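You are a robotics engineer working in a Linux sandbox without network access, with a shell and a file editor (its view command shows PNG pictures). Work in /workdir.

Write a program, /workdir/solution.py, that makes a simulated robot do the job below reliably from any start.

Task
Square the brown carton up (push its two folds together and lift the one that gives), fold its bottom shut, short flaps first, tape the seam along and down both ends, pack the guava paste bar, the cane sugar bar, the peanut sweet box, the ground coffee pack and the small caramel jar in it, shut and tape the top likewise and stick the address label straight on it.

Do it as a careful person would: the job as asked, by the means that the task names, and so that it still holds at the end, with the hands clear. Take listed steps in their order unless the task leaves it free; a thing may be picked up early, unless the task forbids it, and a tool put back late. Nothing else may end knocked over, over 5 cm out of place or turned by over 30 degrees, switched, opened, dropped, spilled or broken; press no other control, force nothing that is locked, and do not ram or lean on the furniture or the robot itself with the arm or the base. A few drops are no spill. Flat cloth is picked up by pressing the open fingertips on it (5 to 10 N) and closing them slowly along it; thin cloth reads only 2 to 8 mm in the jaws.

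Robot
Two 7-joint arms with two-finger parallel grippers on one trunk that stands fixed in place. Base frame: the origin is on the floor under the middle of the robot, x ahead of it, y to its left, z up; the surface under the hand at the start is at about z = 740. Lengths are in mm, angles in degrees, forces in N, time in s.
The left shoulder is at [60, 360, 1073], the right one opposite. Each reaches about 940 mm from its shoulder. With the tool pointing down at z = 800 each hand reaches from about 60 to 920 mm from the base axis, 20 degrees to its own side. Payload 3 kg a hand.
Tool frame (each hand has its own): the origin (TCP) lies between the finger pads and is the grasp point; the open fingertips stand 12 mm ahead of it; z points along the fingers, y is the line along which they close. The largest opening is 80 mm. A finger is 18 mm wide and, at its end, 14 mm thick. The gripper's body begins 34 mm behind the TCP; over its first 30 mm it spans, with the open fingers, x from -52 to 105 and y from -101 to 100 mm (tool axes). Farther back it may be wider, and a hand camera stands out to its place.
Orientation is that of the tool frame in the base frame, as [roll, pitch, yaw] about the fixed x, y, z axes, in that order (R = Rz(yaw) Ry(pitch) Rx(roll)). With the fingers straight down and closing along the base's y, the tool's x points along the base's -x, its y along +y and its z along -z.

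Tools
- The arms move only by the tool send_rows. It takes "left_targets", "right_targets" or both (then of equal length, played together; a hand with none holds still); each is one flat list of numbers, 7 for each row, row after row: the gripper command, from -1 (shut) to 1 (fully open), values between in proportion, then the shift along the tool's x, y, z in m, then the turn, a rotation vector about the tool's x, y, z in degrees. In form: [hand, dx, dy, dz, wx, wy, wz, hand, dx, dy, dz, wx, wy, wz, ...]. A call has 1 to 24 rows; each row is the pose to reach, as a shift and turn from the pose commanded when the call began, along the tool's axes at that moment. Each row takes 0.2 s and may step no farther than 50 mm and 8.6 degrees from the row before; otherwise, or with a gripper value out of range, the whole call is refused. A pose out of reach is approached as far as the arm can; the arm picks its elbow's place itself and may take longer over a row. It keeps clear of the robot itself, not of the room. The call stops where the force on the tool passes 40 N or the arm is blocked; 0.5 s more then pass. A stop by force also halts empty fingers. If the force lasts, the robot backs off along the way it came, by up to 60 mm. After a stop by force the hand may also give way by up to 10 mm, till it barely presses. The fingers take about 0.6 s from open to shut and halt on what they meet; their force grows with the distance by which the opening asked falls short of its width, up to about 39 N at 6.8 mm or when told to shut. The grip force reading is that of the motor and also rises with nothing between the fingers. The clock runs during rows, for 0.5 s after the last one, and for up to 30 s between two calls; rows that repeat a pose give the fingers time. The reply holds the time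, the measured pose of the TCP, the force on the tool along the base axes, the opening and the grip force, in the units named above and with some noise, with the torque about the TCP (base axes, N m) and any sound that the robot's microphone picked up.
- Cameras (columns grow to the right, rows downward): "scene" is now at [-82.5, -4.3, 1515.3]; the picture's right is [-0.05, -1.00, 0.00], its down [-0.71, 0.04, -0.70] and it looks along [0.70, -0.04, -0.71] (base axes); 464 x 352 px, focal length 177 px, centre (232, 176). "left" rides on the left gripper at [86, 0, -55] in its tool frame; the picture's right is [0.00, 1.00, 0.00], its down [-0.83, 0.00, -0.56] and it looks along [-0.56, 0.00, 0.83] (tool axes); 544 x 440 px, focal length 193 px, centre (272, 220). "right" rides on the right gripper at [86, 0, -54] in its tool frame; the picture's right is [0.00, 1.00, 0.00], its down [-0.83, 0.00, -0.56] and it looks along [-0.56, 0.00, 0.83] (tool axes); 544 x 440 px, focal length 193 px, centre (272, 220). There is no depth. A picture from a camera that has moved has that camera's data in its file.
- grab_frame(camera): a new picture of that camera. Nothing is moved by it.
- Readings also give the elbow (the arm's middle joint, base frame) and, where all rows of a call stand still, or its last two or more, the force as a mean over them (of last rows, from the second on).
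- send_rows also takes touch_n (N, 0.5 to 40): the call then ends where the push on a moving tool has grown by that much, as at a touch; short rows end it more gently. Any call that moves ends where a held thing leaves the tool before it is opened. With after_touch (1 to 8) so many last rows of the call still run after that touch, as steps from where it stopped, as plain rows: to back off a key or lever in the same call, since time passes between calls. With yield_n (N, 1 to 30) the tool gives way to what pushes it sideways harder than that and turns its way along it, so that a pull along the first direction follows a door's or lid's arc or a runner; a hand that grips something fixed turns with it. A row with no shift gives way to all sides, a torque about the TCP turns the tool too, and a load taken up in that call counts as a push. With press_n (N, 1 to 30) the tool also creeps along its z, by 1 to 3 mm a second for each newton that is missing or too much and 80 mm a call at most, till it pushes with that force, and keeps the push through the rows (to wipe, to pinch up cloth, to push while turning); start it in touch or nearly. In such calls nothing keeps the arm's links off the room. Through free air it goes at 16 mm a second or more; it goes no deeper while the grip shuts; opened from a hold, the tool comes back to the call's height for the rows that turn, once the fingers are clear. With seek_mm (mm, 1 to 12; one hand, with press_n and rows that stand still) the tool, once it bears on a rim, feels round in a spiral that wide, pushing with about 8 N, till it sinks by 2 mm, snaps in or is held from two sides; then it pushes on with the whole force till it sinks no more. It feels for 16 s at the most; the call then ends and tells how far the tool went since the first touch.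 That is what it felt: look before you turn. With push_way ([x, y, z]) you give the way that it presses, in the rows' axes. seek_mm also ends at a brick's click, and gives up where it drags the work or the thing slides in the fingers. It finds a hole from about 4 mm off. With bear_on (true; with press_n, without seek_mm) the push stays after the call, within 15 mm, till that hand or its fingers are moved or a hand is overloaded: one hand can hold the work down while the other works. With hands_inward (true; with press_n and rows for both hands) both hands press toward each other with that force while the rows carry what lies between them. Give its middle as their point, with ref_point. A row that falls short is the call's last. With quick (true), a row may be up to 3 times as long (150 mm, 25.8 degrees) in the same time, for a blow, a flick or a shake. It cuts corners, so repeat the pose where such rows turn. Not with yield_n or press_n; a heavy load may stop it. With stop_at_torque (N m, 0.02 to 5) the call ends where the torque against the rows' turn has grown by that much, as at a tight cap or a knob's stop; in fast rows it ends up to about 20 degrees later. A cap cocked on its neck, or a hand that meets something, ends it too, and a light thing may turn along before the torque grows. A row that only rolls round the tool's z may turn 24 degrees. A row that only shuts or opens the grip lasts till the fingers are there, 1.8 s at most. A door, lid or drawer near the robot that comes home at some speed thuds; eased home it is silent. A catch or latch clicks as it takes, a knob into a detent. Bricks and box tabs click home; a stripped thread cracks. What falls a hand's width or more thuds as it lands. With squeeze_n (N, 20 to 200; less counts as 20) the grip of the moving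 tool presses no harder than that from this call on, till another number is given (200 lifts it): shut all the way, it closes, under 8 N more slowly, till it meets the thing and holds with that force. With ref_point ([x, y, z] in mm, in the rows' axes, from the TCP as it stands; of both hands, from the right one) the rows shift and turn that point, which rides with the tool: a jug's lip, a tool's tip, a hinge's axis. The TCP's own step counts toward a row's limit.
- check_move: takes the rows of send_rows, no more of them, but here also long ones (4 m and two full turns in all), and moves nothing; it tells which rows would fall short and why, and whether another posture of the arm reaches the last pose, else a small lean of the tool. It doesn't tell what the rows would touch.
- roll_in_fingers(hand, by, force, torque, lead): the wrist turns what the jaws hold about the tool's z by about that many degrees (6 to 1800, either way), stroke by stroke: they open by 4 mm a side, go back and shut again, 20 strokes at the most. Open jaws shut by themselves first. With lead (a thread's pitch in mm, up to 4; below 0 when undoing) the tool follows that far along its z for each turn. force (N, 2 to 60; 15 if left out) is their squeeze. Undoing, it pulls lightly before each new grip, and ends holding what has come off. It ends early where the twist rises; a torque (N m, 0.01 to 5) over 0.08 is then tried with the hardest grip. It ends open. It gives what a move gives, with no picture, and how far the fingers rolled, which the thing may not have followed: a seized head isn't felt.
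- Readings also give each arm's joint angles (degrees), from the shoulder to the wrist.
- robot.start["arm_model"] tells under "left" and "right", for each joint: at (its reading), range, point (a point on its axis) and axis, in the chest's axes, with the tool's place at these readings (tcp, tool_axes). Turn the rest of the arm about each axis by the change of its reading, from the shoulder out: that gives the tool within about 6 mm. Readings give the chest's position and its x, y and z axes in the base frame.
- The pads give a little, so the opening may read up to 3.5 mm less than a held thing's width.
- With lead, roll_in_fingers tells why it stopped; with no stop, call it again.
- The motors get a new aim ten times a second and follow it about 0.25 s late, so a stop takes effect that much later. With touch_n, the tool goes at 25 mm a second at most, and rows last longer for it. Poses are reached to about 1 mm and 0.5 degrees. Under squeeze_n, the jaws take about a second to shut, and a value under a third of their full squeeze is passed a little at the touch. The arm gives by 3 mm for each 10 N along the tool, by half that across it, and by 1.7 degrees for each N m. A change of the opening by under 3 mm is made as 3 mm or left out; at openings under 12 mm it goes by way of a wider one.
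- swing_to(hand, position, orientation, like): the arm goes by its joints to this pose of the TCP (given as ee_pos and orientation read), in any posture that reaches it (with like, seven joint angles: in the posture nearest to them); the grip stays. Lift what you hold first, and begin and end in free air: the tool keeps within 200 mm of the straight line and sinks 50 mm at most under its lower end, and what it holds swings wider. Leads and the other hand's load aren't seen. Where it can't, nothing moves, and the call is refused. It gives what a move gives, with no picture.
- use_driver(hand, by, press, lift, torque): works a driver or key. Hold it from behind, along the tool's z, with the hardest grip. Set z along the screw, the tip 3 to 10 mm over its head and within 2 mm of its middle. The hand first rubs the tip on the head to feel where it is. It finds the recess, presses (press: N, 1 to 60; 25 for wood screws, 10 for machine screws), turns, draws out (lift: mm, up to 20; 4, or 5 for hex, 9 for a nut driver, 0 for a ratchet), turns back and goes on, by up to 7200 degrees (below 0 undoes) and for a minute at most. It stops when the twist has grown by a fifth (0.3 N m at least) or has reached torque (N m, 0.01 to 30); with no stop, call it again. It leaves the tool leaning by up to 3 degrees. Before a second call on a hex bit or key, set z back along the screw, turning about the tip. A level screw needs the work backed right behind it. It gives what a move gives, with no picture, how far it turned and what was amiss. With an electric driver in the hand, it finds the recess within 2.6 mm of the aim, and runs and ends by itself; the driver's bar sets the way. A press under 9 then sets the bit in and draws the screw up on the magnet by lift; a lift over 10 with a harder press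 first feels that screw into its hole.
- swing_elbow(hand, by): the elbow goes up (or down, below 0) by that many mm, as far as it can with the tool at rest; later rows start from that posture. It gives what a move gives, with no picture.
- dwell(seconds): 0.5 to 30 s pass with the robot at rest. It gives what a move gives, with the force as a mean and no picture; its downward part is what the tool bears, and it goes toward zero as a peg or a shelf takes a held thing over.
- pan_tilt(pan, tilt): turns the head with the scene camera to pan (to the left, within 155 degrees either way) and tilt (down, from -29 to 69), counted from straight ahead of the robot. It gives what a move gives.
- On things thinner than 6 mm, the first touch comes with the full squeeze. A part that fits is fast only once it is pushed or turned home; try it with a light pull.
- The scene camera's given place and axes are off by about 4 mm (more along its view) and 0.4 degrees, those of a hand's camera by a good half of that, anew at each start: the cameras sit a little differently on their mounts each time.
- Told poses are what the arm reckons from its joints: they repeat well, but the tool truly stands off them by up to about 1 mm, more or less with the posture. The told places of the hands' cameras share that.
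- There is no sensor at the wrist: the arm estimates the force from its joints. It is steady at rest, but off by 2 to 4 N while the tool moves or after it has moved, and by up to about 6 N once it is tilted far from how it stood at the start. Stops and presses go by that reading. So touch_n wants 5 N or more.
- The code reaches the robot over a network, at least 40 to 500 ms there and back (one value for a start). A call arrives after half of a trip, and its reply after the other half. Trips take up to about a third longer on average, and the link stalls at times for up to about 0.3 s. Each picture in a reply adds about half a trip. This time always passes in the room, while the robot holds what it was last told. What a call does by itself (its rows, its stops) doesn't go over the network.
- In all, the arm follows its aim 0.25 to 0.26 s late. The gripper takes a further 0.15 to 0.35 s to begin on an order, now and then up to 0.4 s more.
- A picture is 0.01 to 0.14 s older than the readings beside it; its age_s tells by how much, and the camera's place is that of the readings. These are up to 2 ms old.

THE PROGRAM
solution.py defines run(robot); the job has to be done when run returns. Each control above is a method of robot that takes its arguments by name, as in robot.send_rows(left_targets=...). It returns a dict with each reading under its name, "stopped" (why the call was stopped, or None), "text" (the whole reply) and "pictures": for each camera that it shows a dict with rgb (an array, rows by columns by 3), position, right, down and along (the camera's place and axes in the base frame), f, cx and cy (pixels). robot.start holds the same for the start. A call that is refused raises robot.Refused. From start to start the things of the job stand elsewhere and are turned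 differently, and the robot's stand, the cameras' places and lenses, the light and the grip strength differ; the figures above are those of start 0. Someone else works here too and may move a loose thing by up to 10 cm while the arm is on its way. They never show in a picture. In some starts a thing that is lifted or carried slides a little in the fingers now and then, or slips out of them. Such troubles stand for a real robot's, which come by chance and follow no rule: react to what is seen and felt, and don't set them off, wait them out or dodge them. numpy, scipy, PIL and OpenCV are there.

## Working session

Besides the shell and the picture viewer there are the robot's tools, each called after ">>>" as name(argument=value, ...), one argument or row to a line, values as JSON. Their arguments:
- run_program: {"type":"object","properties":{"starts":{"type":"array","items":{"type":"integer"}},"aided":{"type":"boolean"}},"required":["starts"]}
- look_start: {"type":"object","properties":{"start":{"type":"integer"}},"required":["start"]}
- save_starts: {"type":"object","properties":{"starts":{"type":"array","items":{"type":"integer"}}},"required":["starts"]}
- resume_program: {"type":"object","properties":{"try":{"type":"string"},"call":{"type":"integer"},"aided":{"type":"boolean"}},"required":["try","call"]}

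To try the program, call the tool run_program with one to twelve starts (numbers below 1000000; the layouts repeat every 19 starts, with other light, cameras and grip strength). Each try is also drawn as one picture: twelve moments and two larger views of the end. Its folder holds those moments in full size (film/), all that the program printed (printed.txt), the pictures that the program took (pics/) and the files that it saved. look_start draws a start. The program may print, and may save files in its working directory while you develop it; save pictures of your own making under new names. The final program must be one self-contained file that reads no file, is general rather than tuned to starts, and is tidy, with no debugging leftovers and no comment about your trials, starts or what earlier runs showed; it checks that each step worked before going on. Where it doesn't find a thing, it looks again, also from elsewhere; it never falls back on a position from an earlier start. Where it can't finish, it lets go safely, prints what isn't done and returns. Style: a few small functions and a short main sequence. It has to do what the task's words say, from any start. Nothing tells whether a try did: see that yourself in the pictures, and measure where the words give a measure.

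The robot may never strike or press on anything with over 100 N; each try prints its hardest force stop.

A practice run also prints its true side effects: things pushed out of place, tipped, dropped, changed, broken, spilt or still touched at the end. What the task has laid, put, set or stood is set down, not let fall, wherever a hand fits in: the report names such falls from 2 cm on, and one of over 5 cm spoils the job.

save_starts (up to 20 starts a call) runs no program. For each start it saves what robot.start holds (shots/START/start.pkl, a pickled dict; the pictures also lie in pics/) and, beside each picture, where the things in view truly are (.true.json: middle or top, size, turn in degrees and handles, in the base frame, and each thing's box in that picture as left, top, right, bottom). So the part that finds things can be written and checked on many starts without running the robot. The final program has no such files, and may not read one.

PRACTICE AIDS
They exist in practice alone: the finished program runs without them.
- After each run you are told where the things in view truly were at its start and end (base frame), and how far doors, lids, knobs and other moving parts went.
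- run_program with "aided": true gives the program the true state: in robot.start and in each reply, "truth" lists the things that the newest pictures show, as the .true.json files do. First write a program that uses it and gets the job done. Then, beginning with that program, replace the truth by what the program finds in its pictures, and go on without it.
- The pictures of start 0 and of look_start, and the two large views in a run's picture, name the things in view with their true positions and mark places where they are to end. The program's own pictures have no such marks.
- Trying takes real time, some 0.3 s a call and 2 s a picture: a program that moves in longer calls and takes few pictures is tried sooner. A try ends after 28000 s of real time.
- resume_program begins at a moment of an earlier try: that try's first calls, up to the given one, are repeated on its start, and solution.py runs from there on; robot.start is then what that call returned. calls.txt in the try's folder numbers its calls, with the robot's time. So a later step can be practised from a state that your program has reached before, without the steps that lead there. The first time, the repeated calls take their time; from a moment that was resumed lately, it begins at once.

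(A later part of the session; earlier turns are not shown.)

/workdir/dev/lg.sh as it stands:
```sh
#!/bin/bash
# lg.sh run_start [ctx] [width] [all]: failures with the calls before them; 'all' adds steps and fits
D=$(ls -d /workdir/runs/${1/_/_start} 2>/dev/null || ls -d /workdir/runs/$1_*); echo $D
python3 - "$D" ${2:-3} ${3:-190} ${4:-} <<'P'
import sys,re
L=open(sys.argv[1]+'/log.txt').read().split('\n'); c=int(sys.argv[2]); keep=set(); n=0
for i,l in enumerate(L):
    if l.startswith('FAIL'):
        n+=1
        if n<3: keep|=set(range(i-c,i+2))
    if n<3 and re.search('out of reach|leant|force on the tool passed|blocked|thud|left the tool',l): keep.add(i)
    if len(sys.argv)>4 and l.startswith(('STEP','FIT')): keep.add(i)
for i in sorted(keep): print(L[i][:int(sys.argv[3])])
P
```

>>> run_program(
  starts=[21,8,14,5,15,12],
  aided=true,
)

```text
start 21: the program ran to its end; ended at 697 s after 334 calls; force stops 0; side effects: none; picture: runs/106_start21/film.png
truly, at the start (base frame, mm): brown carton middle [710.0, -25.0, 742.0], turned -90.0 degrees; guava paste bar middle [610.0, 180.0, 756.0], turned -88.0 degrees; brown carton inside top [665.0, -25.0, 828.0], turned -90.0 degrees; cane sugar bar middle [729.0, 157.0, 754.0], turned 79.0 degrees; peanut sweet box middle [841.0, 340.0, 757.0], turned -168.0 degrees; ground coffee pack middle [698.0, 369.0, 759.0], turned -10.0 degrees; small caramel jar middle [868.0, 136.0, 770.0], turned -170.0 degrees; address label middle [695.0, -585.0, 815.0], turned -90.0 degrees; brown carton back bottom flap middle [616.0, -195.0, 752.0], turned to 0.0 degrees (shut 90.0, open 0.0); brown carton back wall middle [710.0, -195.0, 752.0], turned to 178.0 degrees (shut 90.0, open 0.0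); brown carton front bottom flap middle [616.0, -25.0, 742.0], turned to 0.0 degrees (shut 90.0, open 0.0); brown carton left bottom flap middle [620.0, 10.0, 749.0], turned to 0.0 degrees (shut 90.0, open 0.0); brown carton left wall middle [710.0, 10.0, 749.0], turned to 2.0 degrees (shut 90.0, open 0.0); brown carton back top flap middle [804.0, -195.0, 752.0], turned to 0.0 degrees (shut 90.0, open 0.0); red tape gun middle [724.0, -416.0, 769.0], turned 2.0 degrees; brown carton left top flap middle [800.0, 10.0, 749.0], turned to 0.0 degrees (shut 90.0, open 0.0)
truly, at the end (base frame, mm): guava paste bar middle [610.0, 180.0, 756.0], turned -88.0 degrees; brown carton inside top [641.0, -74.0, 921.0], turned 137.0 degrees; cane sugar bar middle [729.0, 157.0, 754.0], turned 79.0 degrees; peanut sweet box middle [841.0, 340.0, 757.0], turned -168.0 degrees; ground coffee pack middle [698.0, 369.0, 759.0], turned -10.0 degrees; small caramel jar middle [868.0, 136.0, 770.0], turned -170.0 degrees; address label middle [695.0, -585.0, 815.0], turned -90.0 degrees; brown carton left bottom flap middle [699.0, -128.0, 923.0], turned to 90.0 degrees (shut 90.0, open 0.0); brown carton back bottom flap middle [611.0, -106.0, 927.0], turned to 90.3 degrees (shut 90.0, open 0.0); brown carton back wall middle [582.0, -138.0, 876.0], turned to 90.2 degrees (shut 90.0, open 0.0); brown carton left wall middle [730.0, -157.0, 876.0], turned to 89.8 degrees (shut 90.0, open 0.0); brown carton front bottom flap middle [671.0, -42.0, 927.0], turned to 90.3 degrees (shut 90.0, open 0.0); red tape gun middle [724.0, -398.0, 769.0], turned 1.0 degrees; brown carton back top flap middle [582.0, -137.0, 783.0], turned to 0.9 degrees (shut 90.0, open 0.0); brown carton left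 top flap middle [730.0, -157.0, 787.0], turned to 0.0 degrees (shut 90.0, open 0.0); brown carton right wall middle [552.0, 9.0, 876.0], turned to 89.8 degrees (shut 90.0, open 0.0)
truly, parts that move: brown carton back bottom flap turns from 90 (shut) to 0 (open) degrees: 0 at the start, -96.7 to 90.3 on the way, 90.3 at the end; brown carton back wall turns from 90 (shut) to 0 (open) degrees: 178 at the start, 45 to 178 on the way, 90.2 at the end; brown carton front bottom flap turns from 90 (shut) to 0 (open) degrees: 0 at the start, -96.9 to 90.3 on the way, 90.3 at the end; brown carton left bottom flap turns from 90 (shut) to 0 (open) degrees: 0 at the start, 0 to 124.4 on the way, 90 at the end; brown carton left wall turns from 90 (shut) to 0 (open) degrees: 2 at the start, 2 to 135 on the way, 89.8 at the end; brown carton back top flap turns from 90 (shut) to 0 (open) degrees: 0 at the start, -0.2 to 1.4 on the way, 0.9 at the end; brown carton left top flap turns from 90 (shut) to 0 (open) degrees: 0 at the start, 0 to 0 on the way, 0 at the end; brown carton front top flap turns from 90 (shut) to 0 (open) degrees: 0 at the start, 0 to 1.4 on the way, 0.8 at the end
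Trouble at 'tape the bottom': a pose was out of reach
Trouble at 'tape the bottom': a pose was out of reach
Trouble at 'tape the bottom': the tape is not cut
Trouble at 'tape the bottom': a pose was out of reach
Not done: tape the bottom; turn the carton over; set it straight; spread the long top flaps; spread the short top flaps; pack the ground coffee pack; pack the peanut sweet box; pack the guava paste bar; pack the cane sugar bar; pack the small caramel jar; fold the short top flaps; fold the long top flaps; tape the top; stick the label on; put the gun back

start 8: the program ran to its end; ended at 651 s after 291 calls; force stops 0; side effects: ground coffee pack was let fall 5 cm into its place; picture: runs/106_start8/film.png
truly, at the start (base frame, mm): brown carton middle [682.0, 75.0, 742.0], turned -75.0 degrees; guava paste bar middle [616.0, 301.0, 756.0], turned -99.0 degrees; brown carton inside top [639.0, 63.0, 828.0], turned -75.0 degrees; cane sugar bar middle [697.0, 403.0, 754.0], turned 104.0 degrees; peanut sweet box middle [918.0, 271.0, 757.0], turned 93.0 degrees; ground coffee pack middle [830.0, 305.0, 759.0], turned -80.0 degrees; small caramel jar middle [715.0, 301.0, 770.0], turned -162.0 degrees; address label middle [880.0, -528.0, 815.0], turned -54.0 degrees; brown carton back bottom flap middle [636.0, -114.0, 752.0], turned to 0.0 degrees (shut 90.0, open 0.0); brown carton back wall middle [727.0, -89.0, 752.0], turned to 178.0 degrees (shut 90.0, open 0.0); red tape gun middle [803.0, -317.0, 769.0], turned 2.0 degrees; brown carton left bottom flap middle [586.0, 85.0, 749.0], turned to 0.0 degrees (shut 90.0, open 0.0); brown carton back top flap middle [817.0, -65.0, 752.0], turned to 0.0 degrees (shut 90.0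, open 0.0); brown carton front bottom flap middle [592.0, 50.0, 742.0], turned to 0.0 degrees (shut 90.0, open 0.0); brown carton left wall middle [673.0, 109.0, 749.0], turned to 2.0 degrees (shut 90.0, open 0.0)
truly, at the end (base frame, mm): brown carton middle [566.0, -96.0, 792.0], turned 134.0 degrees; guava paste bar middle [616.0, 301.0, 756.0], turned -99.0 degrees; brown carton inside top [628.0, -36.0, 748.0], turned 134.0 degrees; cane sugar bar middle [697.0, 403.0, 754.0], turned 104.0 degrees; peanut sweet box middle [918.0, 270.0, 757.0], turned 93.0 degrees; ground coffee pack middle [667.0, -94.0, 766.0], turned 44.0 degrees; small caramel jar middle [715.0, 301.0, 770.0], turned -162.0 degrees; address label middle [880.0, -528.0, 815.0], turned -54.0 degrees; brown carton left top flap middle [735.0, -146.0, 867.0], turned to -49.9 degrees (shut 90.0, open 0.0); brown carton front top flap middle [542.0, -119.0, 871.0], turned to -49.5 degrees (shut 90.0, open 0.0); brown carton right top flap middle [520.0, 76.0, 867.0], turned to -49.7 degrees (shut 90.0, open 0.0); brown carton back top flap middle [712.0, 49.0, 872.0], turned to -48.4 degrees (shut 90.0, open 0.0); brown carton left wall middle [712.0, -122.0, 792.0], turned to 88.9 degrees (shut 90.0, open 0.0); red tape gun middle [806.0, -315.0, 769.0], turned 0.0 degrees; brown carton right wall middle [543.0, 53.0, 792.0], turned to 88.9 degrees (shut 90.0, open 0.0); brown carton left bottom flap middle [682.0, -92.0, 746.0], turned to 89.8 degrees (shut 90.0, open 0.0)
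truly, parts that move: brown carton back bottom flap turns from 90 (shut) to 0 (open) degrees: 0 at the start, -97.9 to 90.3 on the way, 90 at the end; brown carton back wall turns from 90 (shut) to 0 (open) degrees: 178 at the start, 45 to 178 on the way, 91.1 at the end; brown carton left bottom flap turns from 90 (shut) to 0 (open) degrees: 0 at the start, 0 to 124.2 on the way, 89.8 at the end; brown carton back top flap turns from 90 (shut) to 0 (open) degrees: 0 at the start, -95.3 to 1.9 on the way, -48.4 at the end; brown carton front bottom flap turns from 90 (shut) to 0 (open) degrees: 0 at the start, -99.7 to 90.3 on the way, 90.1 at the end; brown carton left wall turns from 90 (shut) to 0 (open) degrees: 2 at the start, 2 to 135 on the way, 88.9 at the end; brown carton left top flap turns from 90 (shut) to 0 (open) degrees: 0 at the start, -98.6 to 0 on the way, -49.9 at the end; brown carton front top flap turns from 90 (shut) to 0 (open) degrees: 0 at the start, -97.6 to 1.2 on the way, -49.5 at the end
Trouble at 'pack the peanut sweet box': a pose was out of reach
Trouble at 'pack the peanut sweet box': a pose was out of reach
Trouble at 'pack the peanut sweet box': a pose was out of reach
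Trouble at 'pack the peanut sweet box': a pose was out of reach
Not done: pack the peanut sweet box; pack the guava paste bar; pack the cane sugar bar; pack the small caramel jar; fold the short top flaps; fold the long top flaps; tape the top; stick the label on; put the gun back

start 14: the program ran to its end; ended at 686 s after 335 calls; force stops 0; side effects: gift caramel is still touched; picture: runs/106_start14/film.png
truly, at the start (base frame, mm): guava paste bar middle [571.0, 178.0, 756.0], turned -99.0 degrees; brown carton inside top [682.0, 0.0, 828.0], turned -93.0 degrees; cane sugar bar middle [662.0, 209.0, 754.0], turned -66.0 degrees; peanut sweet box middle [845.0, 184.0, 757.0], turned -68.0 degrees; ground coffee pack middle [815.0, 351.0, 759.0], turned -49.0 degrees; small caramel jar middle [576.0, 306.0, 770.0], turned -73.0 degrees; address label middle [660.0, -624.0, 815.0], turned -85.0 degrees; brown carton back bottom flap middle [622.0, -166.0, 752.0], turned to 0.0 degrees (shut 90.0, open 0.0); brown carton left bottom flap middle [639.0, 38.0, 749.0], turned to 0.0 degrees (shut 90.0, open 0.0); brown carton back wall middle [716.0, -172.0, 752.0], turned to 178.0 degrees (shut 90.0, open 0.0); brown carton front bottom flap middle [633.0, 3.0, 742.0], turned to 0.0 degrees (shut 90.0, open 0.0); brown carton left wall middle [728.0, 33.0, 749.0], turned to 2.0 degrees (shut 90.0, open 0.0); brown carton back top flap middle [810.0, -178.0, 752.0], turned to 0.0 degrees (shut 90.0, open 0.0); red tape gun middle [741.0, -424.0, 769.0], turned 8.0 degrees
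truly, at the end (base frame, mm): brown carton middle [570.0, -163.0, 792.0], turned 136.0 degrees; guava paste bar middle [648.0, -85.0, 760.0], turned 45.0 degrees; brown carton inside top [631.0, -101.0, 748.0], turned 136.0 degrees; cane sugar bar middle [648.0, -84.0, 790.0], turned 45.0 degrees; peanut sweet box middle [562.0, -58.0, 764.0], turned 46.0 degrees; ground coffee pack middle [677.0, -172.0, 766.0], turned 45.0 degrees; small caramel jar middle [546.0, 277.0, 1005.0], turned -74.0 degrees; address label middle [660.0, -624.0, 815.0], turned -85.0 degrees; brown carton right top flap middle [519.0, 7.0, 868.0], turned to -48.9 degrees (shut 90.0, open 0.0); brown carton front top flap middle [548.0, -186.0, 872.0], turned to -47.9 degrees (shut 90.0, open 0.0); brown carton left top flap middle [741.0, -207.0, 868.0], turned to -48.4 degrees (shut 90.0, open 0.0); brown carton back top flap middle [713.0, -15.0, 872.0], turned to -47.6 degrees (shut 90.0, open 0.0); brown carton right wall middle [543.0, -15.0, 792.0], turned to 89.6 degrees (shut 90.0, open 0.0); brown carton back wall middle [690.0, -38.0, 792.0], turned to 90.4 degrees (shut 90.0, open 0.0); brown carton right bottom flap middle [574.0, -45.0, 745.0], turned to 89.8 degrees (shut 90.0, open 0.0); brown carton left wall middle [718.0, -185.0, 792.0], turned to 89.6 degrees (shut 90.0, open 0.0)
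truly, parts that move: brown carton back bottom flap turns from 90 (shut) to 0 (open) degrees: 0 at the start, -96.7 to 90.3 on the way, 90 at the end; brown carton left bottom flap turns from 90 (shut) to 0 (open) degrees: 0 at the start, 0 to 124.5 on the way, 89.8 at the end; brown carton back wall turns from 90 (shut) to 0 (open) degrees: 178 at the start, 45 to 178 on the way, 90.4 at the end; brown carton front bottom flap turns from 90 (shut) to 0 (open) degrees: 0 at the start, -97.8 to 90.3 on the way, 90.1 at the end; brown carton left wall turns from 90 (shut) to 0 (open) degrees: 2 at the start, 2 to 135 on the way, 89.6 at the end; brown carton back top flap turns from 90 (shut) to 0 (open) degrees: 0 at the start, -96.1 to 1.3 on the way, -47.6 at the end; brown carton left top flap turns from 90 (shut) to 0 (open) degrees: 0 at the start, -97.4 to 0 on the way, -48.4 at the end; brown carton front top flap turns from 90 (shut) to 0 (open) degrees: 0 at the start, -96.2 to 1.5 on the way, -47.9 at the end
Trouble at 'tape the bottom': the roller finds no wall
Trouble at 'pack the small caramel jar': a pose was out of reach
Trouble at 'pack the small caramel jar': a pose was out of reach
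Trouble at 'pack the small caramel jar': a pose was out of reach
Trouble at 'pack the small caramel jar': a pose was out of reach
Not done: pack the small caramel jar; fold the short top flaps; fold the long top flaps; tape the top; stick the label on; put the gun back
Trouble at 'let go': a pose was out of reach
Trouble at 'let go': a pose was out of reach
Trouble at 'let go': a pose was out of reach
Trouble at 'let go': a pose was out of reach

start 5: the program ran to its end; ended at 788 s after 384 calls; force stops 2, the hardest at 43 N; side effects: none; picture: runs/106_start5/film.png
truly, at the start (base frame, mm): brown carton middle [708.0, 8.0, 742.0], turned -80.0 degrees; guava paste bar middle [644.0, 219.0, 756.0], turned -94.0 degrees; brown carton inside top [664.0, 0.0, 828.0], turned -80.0 degrees; cane sugar bar middle [749.0, 217.0, 754.0], turned 169.0 degrees; peanut sweet box middle [934.0, 243.0, 757.0], turned -67.0 degrees; ground coffee pack middle [765.0, 371.0, 759.0], turned -84.0 degrees; small caramel jar middle [865.0, 455.0, 770.0], turned -39.0 degrees; address label middle [665.0, -553.0, 815.0], turned -117.0 degrees; brown carton back bottom flap middle [645.0, -176.0, 752.0], turned to 0.0 degrees (shut 90.0, open 0.0); brown carton back wall middle [737.0, -159.0, 752.0], turned to 178.0 degrees (shut 90.0, open 0.0); red tape gun middle [766.0, -328.0, 769.0], turned -9.0 degrees; brown carton back top flap middle [830.0, -143.0, 752.0], turned to 0.0 degrees (shut 90.0, open 0.0); brown carton front bottom flap middle [615.0, -8.0, 742.0], turned to 0.0 degrees (shut 90.0, open 0.0); brown carton left bottom flap middle [613.0, 27.0, 749.0], turned to 0.0 degrees (shut 90.0, open 0.0); brown carton left wall middle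 [701.0, 43.0, 749.0], turned to 2.0 degrees (shut 90.0, open 0.0); brown carton front top flap middle [800.0, 25.0, 742.0], turned to 0.0 degrees (shut 90.0, open 0.0)
truly, at the end (base frame, mm): brown carton middle [573.0, -119.0, 792.0], turned 135.0 degrees; guava paste bar middle [647.0, 218.0, 756.0], turned -96.0 degrees; brown carton inside top [634.0, -58.0, 748.0], turned 135.0 degrees; cane sugar bar middle [749.0, 217.0, 754.0], turned 169.0 degrees; peanut sweet box middle [933.0, 243.0, 757.0], turned -67.0 degrees; ground coffee pack middle [685.0, -125.0, 766.0], turned 46.0 degrees; small caramel jar middle [865.0, 455.0, 770.0], turned -39.0 degrees; address label middle [665.0, -553.0, 815.0], turned -117.0 degrees; brown carton front top flap middle [550.0, -142.0, 872.0], turned to -48.4 degrees (shut 90.0, open 0.0); brown carton left top flap middle [743.0, -165.0, 868.0], turned to -48.8 degrees (shut 90.0, open 0.0); brown carton left wall middle [720.0, -143.0, 792.0], turned to 89.0 degrees (shut 90.0, open 0.0); brown carton right top flap middle [523.0, 52.0, 867.0], turned to -49.2 degrees (shut 90.0, open 0.0); red tape gun middle [787.0, -360.0, 769.0], turned -11.0 degrees; brown carton back top flap middle [716.0, 28.0, 872.0], turned to -47.9 degrees (shut 90.0, open 0.0); label feeder middle [688.0, -565.0, 777.0], turned -117.0 degrees; brown carton left bottom flap middle [689.0, -113.0, 745.0], turned to 89.8 degrees (shut 90.0, open 0.0)
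truly, parts that move: brown carton back bottom flap turns from 90 (shut) to 0 (open) degrees: 0 at the start, -100.3 to 90.3 on the way, 90 at the end; brown carton back wall turns from 90 (shut) to 0 (open) degrees: 178 at the start, 45 to 178 on the way, 91 at the end; brown carton back top flap turns from 90 (shut) to 0 (open) degrees: 0 at the start, -96.6 to 0.8 on the way, -47.9 at the end; brown carton front bottom flap turns from 90 (shut) to 0 (open) degrees: 0 at the start, -96.4 to 90.3 on the way, 90.1 at the end; brown carton left bottom flap turns from 90 (shut) to 0 (open) degrees: 0 at the start, 0 to 124.5 on the way, 89.8 at the end; brown carton left wall turns from 90 (shut) to 0 (open) degrees: 2 at the start, 2 to 92.7 on the way, 89 at the end; brown carton front top flap turns from 90 (shut) to 0 (open) degrees: 0 at the start, -97.7 to 2.5 on the way, -48.4 at the end; brown carton left top flap turns from 90 (shut) to 0 (open) degrees: 0 at the start, -97.5 to 0.5 on the way, -48.8 at the end
Trouble at 'square the carton up': stopped in row 5 (right hand): the force on the tool passed its limit at 42 N (the readings are from after the stop); the commanded pose is now the measured one
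Trouble at 'square the carton up': stopped in row 16 (left hand): the force on the tool passed its limit at 43 N (the readings are from after the stop); the commanded pose is now the measured one
Trouble at 'tape the bottom': it slipped out of the fingers
Trouble at 'turn the carton over': it slipped out of the fingers
Trouble at 'pack the peanut sweet box': a pose was out of reach
Trouble at 'pack the peanut sweet box': a pose was out of reach
Trouble at 'pack the peanut sweet box': a pose was out of reach
Trouble at 'pack the peanut sweet box': a pose was out of reach
Not done: pack the peanut sweet box; pack the guava paste bar; pack the cane sugar bar; pack the small caramel jar; fold the short top flaps; fold the long top flaps; tape the top; stick the label on; put the gun back

start 15: the program ran to its end; ended at 1166 s after 560 calls; force stops 2, the hardest at 40 N; side effects: gift caramel was dropped, not set down; small caramel jar was let fall 5 cm into its place; picture: runs/106_start15/film.png
truly, at the start (base frame, mm): brown carton middle [652.0, 232.0, 742.0], turned -78.0 degrees; guava paste bar middle [625.0, 439.0, 756.0], turned -43.0 degrees; brown carton inside top [609.0, 223.0, 828.0], turned -78.0 degrees; cane sugar bar middle [886.0, 426.0, 754.0], turned 6.0 degrees; peanut sweet box middle [636.0, 630.0, 757.0], turned -101.0 degrees; ground coffee pack middle [807.0, 594.0, 759.0], turned -158.0 degrees; small caramel jar middle [554.0, 548.0, 770.0], turned 88.0 degrees; address label middle [765.0, -436.0, 815.0], turned -51.0 degrees; brown carton back bottom flap middle [596.0, 47.0, 752.0], turned to 0.0 degrees (shut 90.0, open 0.0); brown carton back wall middle [687.0, 66.0, 752.0], turned to 178.0 degrees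 (shut 90.0, open 0.0); brown carton front bottom flap middle [561.0, 213.0, 742.0], turned to 0.0 degrees (shut 90.0, open 0.0); brown carton left bottom flap middle [557.0, 248.0, 749.0], turned to 0.0 degrees (shut 90.0, open 0.0); brown carton back top flap middle [779.0, 85.0, 752.0], turned to 0.0 degrees (shut 90.0, open 0.0); brown carton left wall middle [645.0, 267.0, 749.0], turned to 2.0 degrees (shut 90.0, open 0.0); red tape gun middle [714.0, -205.0, 769.0], turned 12.0 degrees; brown carton front top flap middle [744.0, 252.0, 742.0], turned to 0.0 degrees (shut 90.0, open 0.0)
truly, at the end (base frame, mm): brown carton middle [587.0, -43.0, 792.0], turned 138.0 degrees; address label middle [620.0, -11.0, 845.0], turned -132.0 degrees; brown carton right top flap middle [585.0, 74.0, 839.0], turned to 89.9 degrees (shut 90.0, open 0.0); label feeder middle [785.0, -420.0, 777.0], turned -51.0 degrees; red tape gun middle [718.0, -204.0, 769.0], turned 11.0 degrees; brown carton back top flap middle [673.0, 55.0, 843.0], turned to 90.1 degrees (shut 90.0, open 0.0); brown carton right wall middle [553.0, 103.0, 792.0], turned to 89.9 degrees (shut 90.0, open 0.0); brown carton back wall middle [702.0, 87.0, 792.0], turned to 90.1 degrees (shut 90.0, open 0.0); brown carton left top flap middle [703.0, -30.0, 839.0], turned to 89.9 degrees (shut 90.0, open 0.0); brown carton front top flap middle [615.0, -11.0, 843.0], turned to 90.2 degrees (shut 90.0, open 0.0); brown carton left wall middle [736.0, -59.0, 792.0], turned to 89.9 degrees (shut 90.0, open 0.0)
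truly, parts that move: brown carton back bottom flap turns from 90 (shut) to 0 (open) degrees: 0 at the start, -96.5 to 90.3 on the way, 90 at the end; brown carton back wall turns from 90 (shut) to 0 (open) degrees: 178 at the start, 45 to 178 on the way, 90.1 at the end; brown carton front bottom flap turns from 90 (shut) to 0 (open) degrees: 0 at the start, -97.3 to 90.3 on the way, 90 at the end; brown carton left bottom flap turns from 90 (shut) to 0 (open) degrees: 0 at the start, 0 to 123.5 on the way, 89.7 at the end; brown carton back top flap turns from 90 (shut) to 0 (open) degrees: 0 at the start, -97.6 to 90.3 on the way, 90.1 at the end; brown carton left wall turns from 90 (shut) to 0 (open) degrees: 2 at the start, 2 to 91.5 on the way, 89.9 at the end; brown carton front top flap turns from 90 (shut) to 0 (open) degrees: 0 at the start, -96.7 to 90.3 on the way, 90.2 at the end; brown carton left top flap turns from 90 (shut) to 0 (open) degrees: 0 at the start, -97.1 to 124.1 on the way, 89.9 at the end
Trouble at 'square the carton up': stopped in row 3 (right hand): the force on the tool passed its limit at 40 N (the readings are from after the stop); the commanded pose is now the measured one
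Trouble at 'square the carton up': stopped in row 5 (left hand): the force on the tool passed its limit at 40 N (the readings are from after the stop); the commanded pose is now the measured one
Trouble at 'pack the ground coffee pack': the fingers have missed
Trouble at 'tape the top': the tape does not hold the flaps

start 12: the program ran to its end; ended at 1673 s after 800 calls; force stops 0; side effects: none; picture: runs/106_start12/film.png
truly, at the start (base frame, mm): brown carton middle [664.0, 110.0, 742.0], turned -76.0 degrees; guava paste bar middle [606.0, 307.0, 756.0], turned -79.0 degrees; brown carton inside top [621.0, 99.0, 828.0], turned -76.0 degrees; cane sugar bar middle [773.0, 333.0, 754.0], turned -78.0 degrees; peanut sweet box middle [928.0, 256.0, 757.0], turned -74.0 degrees; ground coffee pack middle [875.0, 444.0, 759.0], turned 156.0 degrees; small caramel jar middle [601.0, 459.0, 770.0], turned -116.0 degrees; address label middle [737.0, -512.0, 815.0], turned -61.0 degrees; brown carton back bottom flap middle [615.0, -78.0, 752.0], turned to 0.0 degrees (shut 90.0, open 0.0); brown carton front bottom flap middle [573.0, 87.0, 742.0], turned to 0.0 degrees (shut 90.0, open 0.0); brown carton left bottom flap middle [568.0, 122.0, 749.0], turned to 0.0 degrees (shut 90.0, open 0.0)
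truly, at the end (base frame, mm): brown carton middle [582.0, -106.0, 792.0], turned 132.0 degrees; address label middle [619.0, -73.0, 845.0], turned -139.0 degrees; brown carton left top flap middle [697.0, -106.0, 839.0], turned to 90.0 degrees (shut 90.0, open 0.0); brown carton front top flap middle [614.0, -77.0, 843.0], turned to 90.2 degrees (shut 90.0, open 0.0); red tape gun middle [772.0, -330.0, 769.0], turned 3.0 degrees; brown carton left wall middle [726.0, -138.0, 792.0], turned to 88.5 degrees (shut 90.0, open 0.0); label feeder middle [760.0, -500.0, 777.0], turned -61.0 degrees; brown carton back top flap middle [676.0, -16.0, 843.0], turned to 90.1 degrees (shut 90.0, open 0.0); brown carton right top flap middle [594.0, 13.0, 839.0], turned to 90.0 degrees (shut 90.0, open 0.0); brown carton right wall middle [564.0, 44.0, 792.0], turned to 88.5 degrees (shut 90.0, open 0.0)
truly, parts that move: brown carton back bottom flap turns from 90 (shut) to 0 (open) degrees: 0 at the start, -97.4 to 90.3 on the way, 90 at the end; brown carton front bottom flap turns from 90 (shut) to 0 (open) degrees: 0 at the start, -96 to 90.3 on the way, 90 at the end; brown carton left bottom flap turns from 90 (shut) to 0 (open) degrees: 0 at the start, 0 to 129 on the way, 89.7 at the end; brown carton left wall turns from 90 (shut) to 0 (open) degrees: 2 at the start, 2 to 135 on the way, 88.5 at the end; brown carton left top flap turns from 90 (shut) to 0 (open) degrees: 0 at the start, -97.1 to 121.6 on the way, 90 at the end; brown carton front top flap turns from 90 (shut) to 0 (open) degrees: 0 at the start, -96.5 to 90.3 on the way, 90.2 at the end; brown carton back wall turns from 90 (shut) to 0 (open) degrees: 178 at the start, 45 to 178 on the way, 91.5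 at the end; brown carton back top flap turns from 90 (shut) to 0 (open) degrees: 0 at the start, -97.6 to 90.3 on the way, 90.1 at the end
Trouble at 'fold the long bottom flaps': stopped in row 2 (left hand): the arm was blocked (hand on something outside); the commanded pose is now the measured one
Trouble at 'tape the bottom': the tape is not cut
Trouble at 'tape the bottom': the tape is not cut
Trouble at 'tape the bottom': the tape is not cut
Trouble at 'tape the top': the tape is not cut
Trouble at 'tape the top': the roller finds no wall
```

```bash
cd /workdir/dev
for s in 21 8 14 5 15 12; do echo $s $(grep FELT ../runs/106_start$s/log.txt | sed 's/FELT feel_//' | tr '\n' ' '); done; ./lg.sh 106_21 5 230
```

```text
21 wall 131.5 top -1.2 wall -134.4 wall 130.9 top -1.6 wall -137.1 wall 130.0 top -1.6 wall -137.6 wall 132.7 top 0.1 wall -129.0
8 wall 141.9 top -0.1 wall -127.6
14 wall 134.1 top -2.9 wall 135.9 top -1.3 wall -131.0
5 wall 138.6 top 2.4 wall -131.9
15 wall 135.0 top -1.0 wall -134.3 wall 137.9 top 2.0 wall -137.7 wall 137.5 top 1.2 wall -137.4
12 wall 141.1 top 5.4 wall -125.3 wall 141.3 top 5.7 wall -130.3 wall 141.1 top 6.3 wall -127.2 wall 137.8 top 2.2 wall -128.4 wall 139.8 top 4.8 wall -135.7 wall 141.2 top 5.2 wall 139.1 top 4.3 wall -134.5
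/workdir/runs/106_start21
  140 t287 tape_seam_and_near_end>go r[415 128 978] F[-4 3 -1] w22.7 heard: rip
  141 t289 tape_seam_and_near_end>go r[428 115 1004] F[-2 2 -2] w22.7
  142 t290 tape_seam_and_near_end>go r[442 103 1023] F[-1 1 -4] w22.7
  143 t292 tape_seam_and_near_end>go r[453 93 1036] F[-1 0 -2] w22.7
  144 t293 tape_seam_and_near_end>go r[462 84 1044] F[0 0 -2] w22.7 right hand out of reach, approached as far as the arm can: row 4 (row 4: the arm would meet the other arm; sho
FAIL 6 tape the bottom Failed a pose was out of reach @ tape_shut>tape_seam_and_near_end>go>move><genexpr>>play>call>call>require
    bbf=90 btf=1 fbf=90 ftf=1 lbf=90 lw=90 rbf=90
  196 t409 tape_seam_and_near_end>go r[421 128 978] F[-2 2 -1] w22.7 heard: rip
  197 t411 tape_seam_and_near_end>go r[435 114 1004] F[-3 -1 -3] w22.7
  198 t412 tape_seam_and_near_end>go r[448 102 1022] F[-3 -1 0] w22.7
  199 t414 tape_seam_and_near_end>go r[459 92 1035] F[0 -1 -2] w22.7
  200 t415 tape_seam_and_near_end>go r[468 84 1043] F[-1 -2 -3] w22.7 right hand out of reach, approached as far as the arm can: row 4 (row 4: the arm would meet the other arm; sho
FAIL 6 tape the bottom Failed a pose was out of reach @ tape_shut>tape_seam_and_near_end>go>move><genexpr>>play>call>call>require
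    bbf=90 btf=1 fbf=90 ftf=1 lbf=90 lw=90 rbf=90
```

```bash
cd /workdir/dev; sed -n '/STEP 1 /,/STEP 3 /p' ../runs/106_start5/log.txt | cut -c1-175 | grep -v "swing\|let_go"; echo; sed -n '/STEP 1 /,/STEP 2 /p' ../runs/106_start15/log.txt | cut -c1-175 | grep -v "swing\|let_go"
```

```text
STEP 1 square the carton up n=6 t=3
FIT 7 card 0.99 lying 724 -76 9.8 c2 flaps [0 0 0 0] | true in [664 0 828] yaw -80.0 bw [737 -159 752] lw=2
  9 t11 square_up>slide_flat l[673 36 774] F[0 -2 1] w60.0 r[715 -201 775] F[1 0 -1] w60.0
  10 t13 square_up>slide_flat l[674 36 764] F[-2 0 6] w59.7 r[714 -200 766] F[-3 -3 3] w59.7
  11 t16 square_up>slide_flat l[556 -20 763] F[0 0 6] w60.0 r[556 -260 765] F[2 2 2] w59.7
  12 t18 square_up>slide_flat l[557 -20 911] F[1 0 0] w60.0 r[556 -260 913] F[1 0 -2] w60.0
FIT 15 card 0.99 lying 595 -134 3.8 c2 flaps [0 0 0 0] | true in [544 -52 828] yaw -86.0 bw [599 -219 752] lw=2
  17 t27 square_up>slide_flat l[558 -16 774] F[-1 -1 1] w60.0 r[574 -257 775] F[1 0 -2] w60.0
  18 t29 square_up>slide_flat l[558 -17 764] F[0 0 5] w60.0 r[574 -256 766] F[-1 -1 1] w59.7
  19 t30 square_up>slide_flat l[556 -20 763] F[-1 2 2] w59.7 r[557 -260 765] F[1 -1 0] w60.0
  20 t32 square_up>slide_flat l[557 -19 912] F[0 1 0] w60.0 r[557 -261 913] F[1 0 -2] w60.0
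FIT 23 card 0.99 lying 588 -139 0.0 c2 flaps [0 0 0 0] | true in [543 -54 828] yaw -90.0 bw [588 -224 752] lw=2
  27 t42 square_up>open_out l[589 87 767] F[1 0 0] w50.2 r[585 -336 796] F[3 1 3] w79.8 stopped in row 5 (right hand): the force on the tool passed its limit at 42 N (the read
FAIL 1 square the carton up Failed stopped in row 5 (right hand): the force on the tool passed its limit at 42 N (the readings are from after the stop); the commanded pose is 
    lw=2
STEP 1 square the carton up n=36 t=60
FIT 39 card 0.95 lying 591 -137 0.0 c4 flaps [0 0 0 0] | true in [542 -54 828] yaw -90.0 bw [588 -223 752] lw=2
FIT 43 card 0.98 lying 588 -138 0.2 c2 flaps [0 0 0 0] | true in [542 -54 828] yaw -90.0 bw [588 -223 752] lw=2
  47 t81 square_up>open_out l[588 88 754] F[-1 -1 0] w50.2 r[577 -333 766] F[1 2 1] w80.2
  48 t82 square_up>open_out l[589 81 754] F[0 12 3] w50.2 r[578 -326 768] F[0 -8 4] w80.2
  49 t84 open_out>press r[577 -311 769] F[-4 -17 9] w80.2
  50 t86 open_out>rub r[576 -307 772] F[1 -24 -2] w80.2
  51 t88 open_out>rub r[577 -305 785] F[0 -26 0] w80.2
  52 t90 open_out>rub r[577 -301 807] F[-1 -24 2] w80.2
  53 t92 open_out>rub r[577 -294 832] F[0 -19 4] w80.2
  54 t94 open_out>rub r[578 -286 858] F[-1 -12 4] w80.2
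  55 t96 open_out>rub r[578 -275 881] F[2 -2 -1] w80.2
  56 t100 square_up>open_out l[593 92 759] F[1 6 2] w50.2 r[581 -216 922] F[3 -5 -1] w80.2 stopped in row 16 (left hand): the force on the tool passed its limit at 43 N (the r
FAIL 1 square the carton up Failed stopped in row 16 (left hand): the force on the tool passed its limit at 43 N (the readings are from after the stop); the commanded pose is 
    lw=66
STEP 1 square the carton up n=65 t=115
FIT 68 card 0.98 lying 596 -74 2.1 c15 flaps [0 0 0 0] | true in [546 1 828] yaw -88.0 bw [597 -161 790] lw=15
  72 t127 square_up>open_out l[587 149 753] F[0 0 0] w50.2 r[590 -266 794] F[0 0 -2] w80.2
  73 t129 square_up>open_out l[588 137 754] F[-1 0 1] w50.2 r[589 -255 793] F[1 -2 -3] w80.2
  74 t134 square_up>open_out l[592 147 761] F[-5 25 17] w50.2 r[588 -152 917] F[2 -16 7] w80.2
  75 t136 square_up>open_out l[589 141 756] F[-1 10 7] w50.2 r[587 -132 918] F[1 -5 6] w80.2
  76 t138 open_out>press r[587 -132 918] F[0 -6 17] w80.2
  77 t140 square_up>overbend l[587 161 763] F[-1 -1 1] w50.2
  78 t143 square_up>overbend l[584 289 1039] F[-1 0 1] w50.2
  79 t146 square_up>overbend r[585 -79 902] F[0 4 11] w80.2
  80 t149 square_up>overbend r[584 -41 868] F[0 -9 19] w79.8
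  81 t151 overbend>press r[584 -40 867] F[2 -7 21] w79.8
  82 t156 square_up>overbend r[586 -202 905] F[0 0 3] w80.2
  83 t158 square_up>overbend r[586 -200 1063] F[2 0 -3] w80.2
FIT 86 card 0.96 lying 597 -65 3.6 c68 flaps [0 0 0 0] | true in [547 -37 828] yaw -86.0 bw [596 -96 903] lw=68
STEP 2 stand it bottom up n=87 t=162
  89 t171 stand_up r[450 -108 1047] F[2 1 -2] w39.9
  90 t174 stand_up r[478 -105 915] F[2 -1 -2] w39.9
  91 t176 stand_up>grip r[478 -105 915] F[2 0 -2] w3.0
  92 t178 stand_up r[478 -106 1085] F[1 -2 -2] w3.4
  93 t184 stand_up r[549 -44 1086] F[1 1 -2] w3.0
  94 t186 stand_up r[548 -65 1085] F[1 -1 -2] w3.0
  95 t189 stand_up r[548 -64 1002] F[1 0 -2] w3.4
  96 t191 stand_up>grip r[548 -64 1002] F[2 -1 -1] w28.1
  97 t192 stand_up r[548 -64 1122] F[1 0 -1] w28.1
FIT 100 card 0.97 bottom up 620 -16 -44.8 c84 flaps [1 2 4 4] | true in [624 -26 921] yaw 135.0 bw [545 -68 876] bbf=-1 lw=81
STEP 3 spread the long bottom flaps n=101 t=200

STEP 1 square the carton up n=6 t=5
FIT 7 card 0.99 lying 666 150 11.1 c2 flaps [0 0 0 0] | true in [609 223 828] yaw -78.0 bw [687 66 752] lw=2
  9 t13 square_up>slide_flat l[615 262 773] F[2 -1 0] w60.0 r[660 25 776] F[-1 0 1] w60.0
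  10 t14 square_up>slide_flat l[614 261 764] F[0 0 7] w60.0 r[660 27 766] F[-3 -1 5] w60.0
  11 t17 square_up>slide_flat l[557 205 764] F[2 0 7] w60.0 r[557 -34 766] F[1 2 4] w60.0
  12 t18 square_up>slide_flat l[556 205 912] F[3 0 0] w60.0 r[556 -36 911] F[-2 0 1] w60.0
FIT 15 card 0.99 lying 588 86 0.9 c2 flaps [0 0 0 0] | true in [545 169 828] yaw -89.0 bw [593 0 752] lw=2
  19 t32 square_up>open_out l[584 311 754] F[2 0 1] w50.2 r[579 -108 765] F[-1 -1 1] w80.2
  20 t34 square_up>open_out l[585 299 754] F[1 0 1] w50.2 r[578 -98 766] F[-1 0 0] w80.2
  21 t36 open_out>press r[581 -84 765] F[1 -22 1] w80.2
  22 t38 open_out>rub r[580 -82 772] F[0 -25 2] w80.2
  23 t40 open_out>rub r[580 -80 785] F[2 -26 3] w80.2
  24 t41 open_out>rub r[581 -76 806] F[-1 -24 4] w80.2
  25 t43 open_out>rub r[580 -70 832] F[0 -18 6] w80.2
  26 t45 open_out>rub r[579 -60 857] F[1 -12 5] w80.2
  27 t47 open_out>rub r[578 -48 881] F[-1 -3 2] w80.2
  28 t48 square_up>open_out l[584 304 754] F[2 1 -1] w50.2 r[579 -38 880] F[0 -3 0] w80.2 stopped in row 3 (right hand): the force on the tool passed its limit at 40 N (the re
FAIL 1 square the carton up Failed stopped in row 3 (right hand): the force on the tool passed its limit at 40 N (the readings are from after the stop); the commanded pose is 
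    lw=48
STEP 1 square the carton up n=37 t=64
FIT 40 card 0.99 lying 598 102 0.4 c12 flaps [0 0 0 0] | true in [551 184 828] yaw -89.0 bw [597 18 780] lw=12 rbf=1
  44 t77 square_up>open_out l[595 325 754] F[1 -1 0] w50.2 r[586 -92 788] F[0 0 2] w80.2 stopped in row 5 (left hand): the force on the tool passed its limit at 40 N (the read
FAIL 1 square the carton up Failed stopped in row 5 (left hand): the force on the tool passed its limit at 40 N (the readings are from after the stop); the commanded pose is n
    lw=11
STEP 1 square the carton up n=53 t=94
FIT 56 card 0.99 lying 598 101 0.4 c12 flaps [0 0 0 0] | true in [551 184 828] yaw -89.0 bw [597 18 778] lw=11
  60 t107 square_up>open_out l[597 325 754] F[2 0 1] w50.2 r[588 -91 786] F[0 0 1] w80.2
  61 t108 square_up>open_out l[597 314 754] F[1 0 1] w50.2 r[587 -80 786] F[1 1 2] w80.2
  62 t114 square_up>open_out l[599 324 761] F[-2 22 16] w50.2 r[591 20 914] F[1 -16 6] w80.2
  63 t115 square_up>open_out l[598 318 757] F[1 7 7] w50.2 r[589 43 918] F[1 -7 7] w80.2
  64 t117 open_out>press r[590 44 918] F[-2 -8 18] w80.2 the left forearm leant on something, up to 5 N
  65 t119 square_up>overbend l[597 337 764] F[1 -2 0] w50.2 the left forearm leant on something, up to 4 N
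  66 t122 square_up>overbend l[595 464 1039] F[2 1 0] w50.2
  67 t125 square_up>overbend r[588 98 904] F[2 2 11] w80.2
  68 t128 square_up>overbend r[587 138 868] F[0 -2 5] w80.2
  69 t131 overbend>press r[587 138 867] F[-4 -5 19] w79.8
  70 t135 square_up>overbend r[587 -25 905] F[1 -1 6] w79.8
  71 t137 square_up>overbend r[586 -24 1064] F[0 0 1] w80.2
FIT 74 card 0.99 lying 600 114 1.5 c68 flaps [0 0 0 0] | true in [552 142 828] yaw -88.0 bw [599 81 903] bbf=2 lw=68
STEP 2 stand it bottom up n=75 t=141
```

```bash
cd /workdir/dev; sed -n '/STEP 11 /,/FAIL/p' ../runs/106_start8/log.txt | cut -c1-250 | head -24; ./lg.sh 106_5 1 250 | tail -1;  grep -B3 -m1 "FAIL 12" ../runs/106_start5/log.txt | cut -c1-250; grep -B3 -m1 "FAIL 15" ../runs/106_start14/log.txt | cut -c1-250;  sed -n '/STEP 15 /,/STEP 16/p' ../runs/106_start15/log.txt | cut -c1-200 | tail -8; sed -n '/STEP 12 /,/STEP 13/p' ../runs/106_start12/log.txt | cut -c1-140 | head -9
```

```text
STEP 11 pack the ground coffee pack n=199 t=463
  200 t468 lookouts>swing l[620 330 1100] F[0 -1 0] w49.9 q[5 1 -2 113 0 66 3]
FIT 201 ground c 0.85 827 306 -80 | err -3.0 1.0 0.0 tilt 0
  202 t471 approach>swing l[823 328 996] F[0 -1 1] w49.9 q[19 48 -32 63 34 75 87]
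  203 t473 lift_goods>approach l[822 328 906] F[-1 -2 -1] w72.2
FIT 204 ground c 0.92 829 305 -79 | err -1.0 -0.2 0.8 tilt 0
  205 t475 lift_goods>take l[829 312 818] F[0 -3 -2] w72.2
  206 t478 lift_goods>take l[828 305 777] F[-2 0 1] w72.2
  207 t480 take>grip l[828 304 778] F[-1 -2 3] w50.3
  208 t482 pack>lift_goods l[829 305 816] F[1 -2 -2] w50.3
  209 t484 pack l[778 305 969] F[1 -1 -2] w50.3
  210 t489 pack>swing l[640 247 1000] F[-2 0 -1] w50.3 q[0 12 12 114 -3 54 -77]
  211 t492 pack l[661 -88 991] F[-1 0 -2] w50.3
  212 t493 pack>set_down l[661 -87 856] F[-3 0 -2] w50.3
  213 t495 pack>set_down l[661 -87 850] F[0 0 -2] w50.3 stopped in row 3 (left hand): the force on the tool changed by as much as was asked; the commanded pose now li
  214 t497 set_down>grip l[661 -87 850] F[-1 -2 0] w61.6
  215 t499 pack>set_down l[661 -87 1050] F[-2 -1 -3] w61.6
STEP 12 pack the peanut sweet box n=215 t=499
  216 t502 lookouts>swing l[620 330 1100] F[-1 -1 -2] w61.6 q[4 1 0 113 0 66 4]
FIT 217 peanut s 0.96 915 273 -86 | err -3.0 2.0 1.5 tilt 0
  218 t507 approach>swing l[870 339 963] F[-1 -4 -2] w61.6 q[-13 47 14 73 32 46 100]
  219 t508 lift_goods>approach l[870 340 872] F[-1 -2 -4] w72.5
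FIT 220 peanut s 1.00 917 273 -87 | err -0.8 2.0 -0.4 tilt 0
  221 t510 lift_goods>take l[904 293 801] F[-2 -1 -2] w72.5
  154 t308 tape_shut>take_gun r[736 -371 912] F[0 -1 -2] w0.0 stopped in row 4 (right hand): the held thing left the tool; the commanded pose is now the measured one
FIT 313 peanut s 0.99 935 242 -68 | err 0.8 -0.8 -1.0 tilt 0
  314 t646 lift_goods>take l[916 259 802] F[0 -1 -1] w73.0
  315 t648 lift_goods>take l[928 247 780] F[0 0 0] w73.0 left hand out of reach, approached as far as the arm can: row 7 (row 7: joint 2, 7 at its end (1 is at the sho
FAIL 12 pack the peanut sweet box Failed a pose was out of reach @ pack>bring_into_the_open>lift_goods>take>move><genexpr>>play>call>call>require
  323 t678 pack l[528 304 970] F[0 -2 0] w51.2
  324 t678 pack>swing l[528 304 970] F[0 -2 0] w51.2 q[77 20 -82 128 -136 -29 -36]
  325 t680 pack>swing l[554 277 1021] F[2 -1 -1] w51.2 left hand out of reach, approached as far as the arm can: row 2 (row 2: joint 5, 6 at its end (1 is at the sho
FAIL 15 pack the small caramel jar Failed a pose was out of reach @ pack>swing>move><genexpr>>play>call>call>require
  344 t718 pack l[501 546 970] F[1 2 -3] w50.2
  345 t721 pack>swing l[640 308 1000] F[2 -1 -2] w50.2 q[-8 10 14 116 -3 54 -83]
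  346 t726 pack l[610 -11 991] F[2 -1 -3] w50.2
  347 t727 pack>set_down l[606 -11 861] F[3 -2 -3] w50.2
  348 t728 pack>set_down l[606 -10 856] F[2 -2 -4] w49.4 stopped in row 3 (left hand): the force on the tool changed by as much as was asked; the commanded pose now li
  349 t730 set_down>grip l[606 -10 856] F[2 -2 -2] w62.3
  350 t732 pack>set_down l[605 -10 1056] F[2 -1 -2] w62.3
STEP 16 fold the short top flaps n=350 t=732
STEP 12 pack the peanut sweet box n=449 t=938
  450 t941 lookouts>swing l[620 330 1100] F[0 0 -1] w61.9 q[6 1 -2 113 0 66 3]
FIT 451 peanut s 0.98 932 255 106 | err 4.0 -1.0 0.5 tilt 0
  452 t946 approach>swing l[874 311 963] F[1 0 -2] w61.9 q[-8 45 12 78 32 34 112]
  453 t947 lift_goods>approach l[874 310 872] F[1 1 -1] w73.1
FIT 454 peanut s 1.00 930 254 107 | err 2.0 -2.0 0.7 tilt 0
  455 t948 lift_goods>take l[912 271 802] F[0 1 -1] w73.1
  456 t951 lift_goods>take l[928 254 771] F[0 1 0] w73.1
  457 t953 take>grip l[928 254 771] F[0 2 2] w46.2
```

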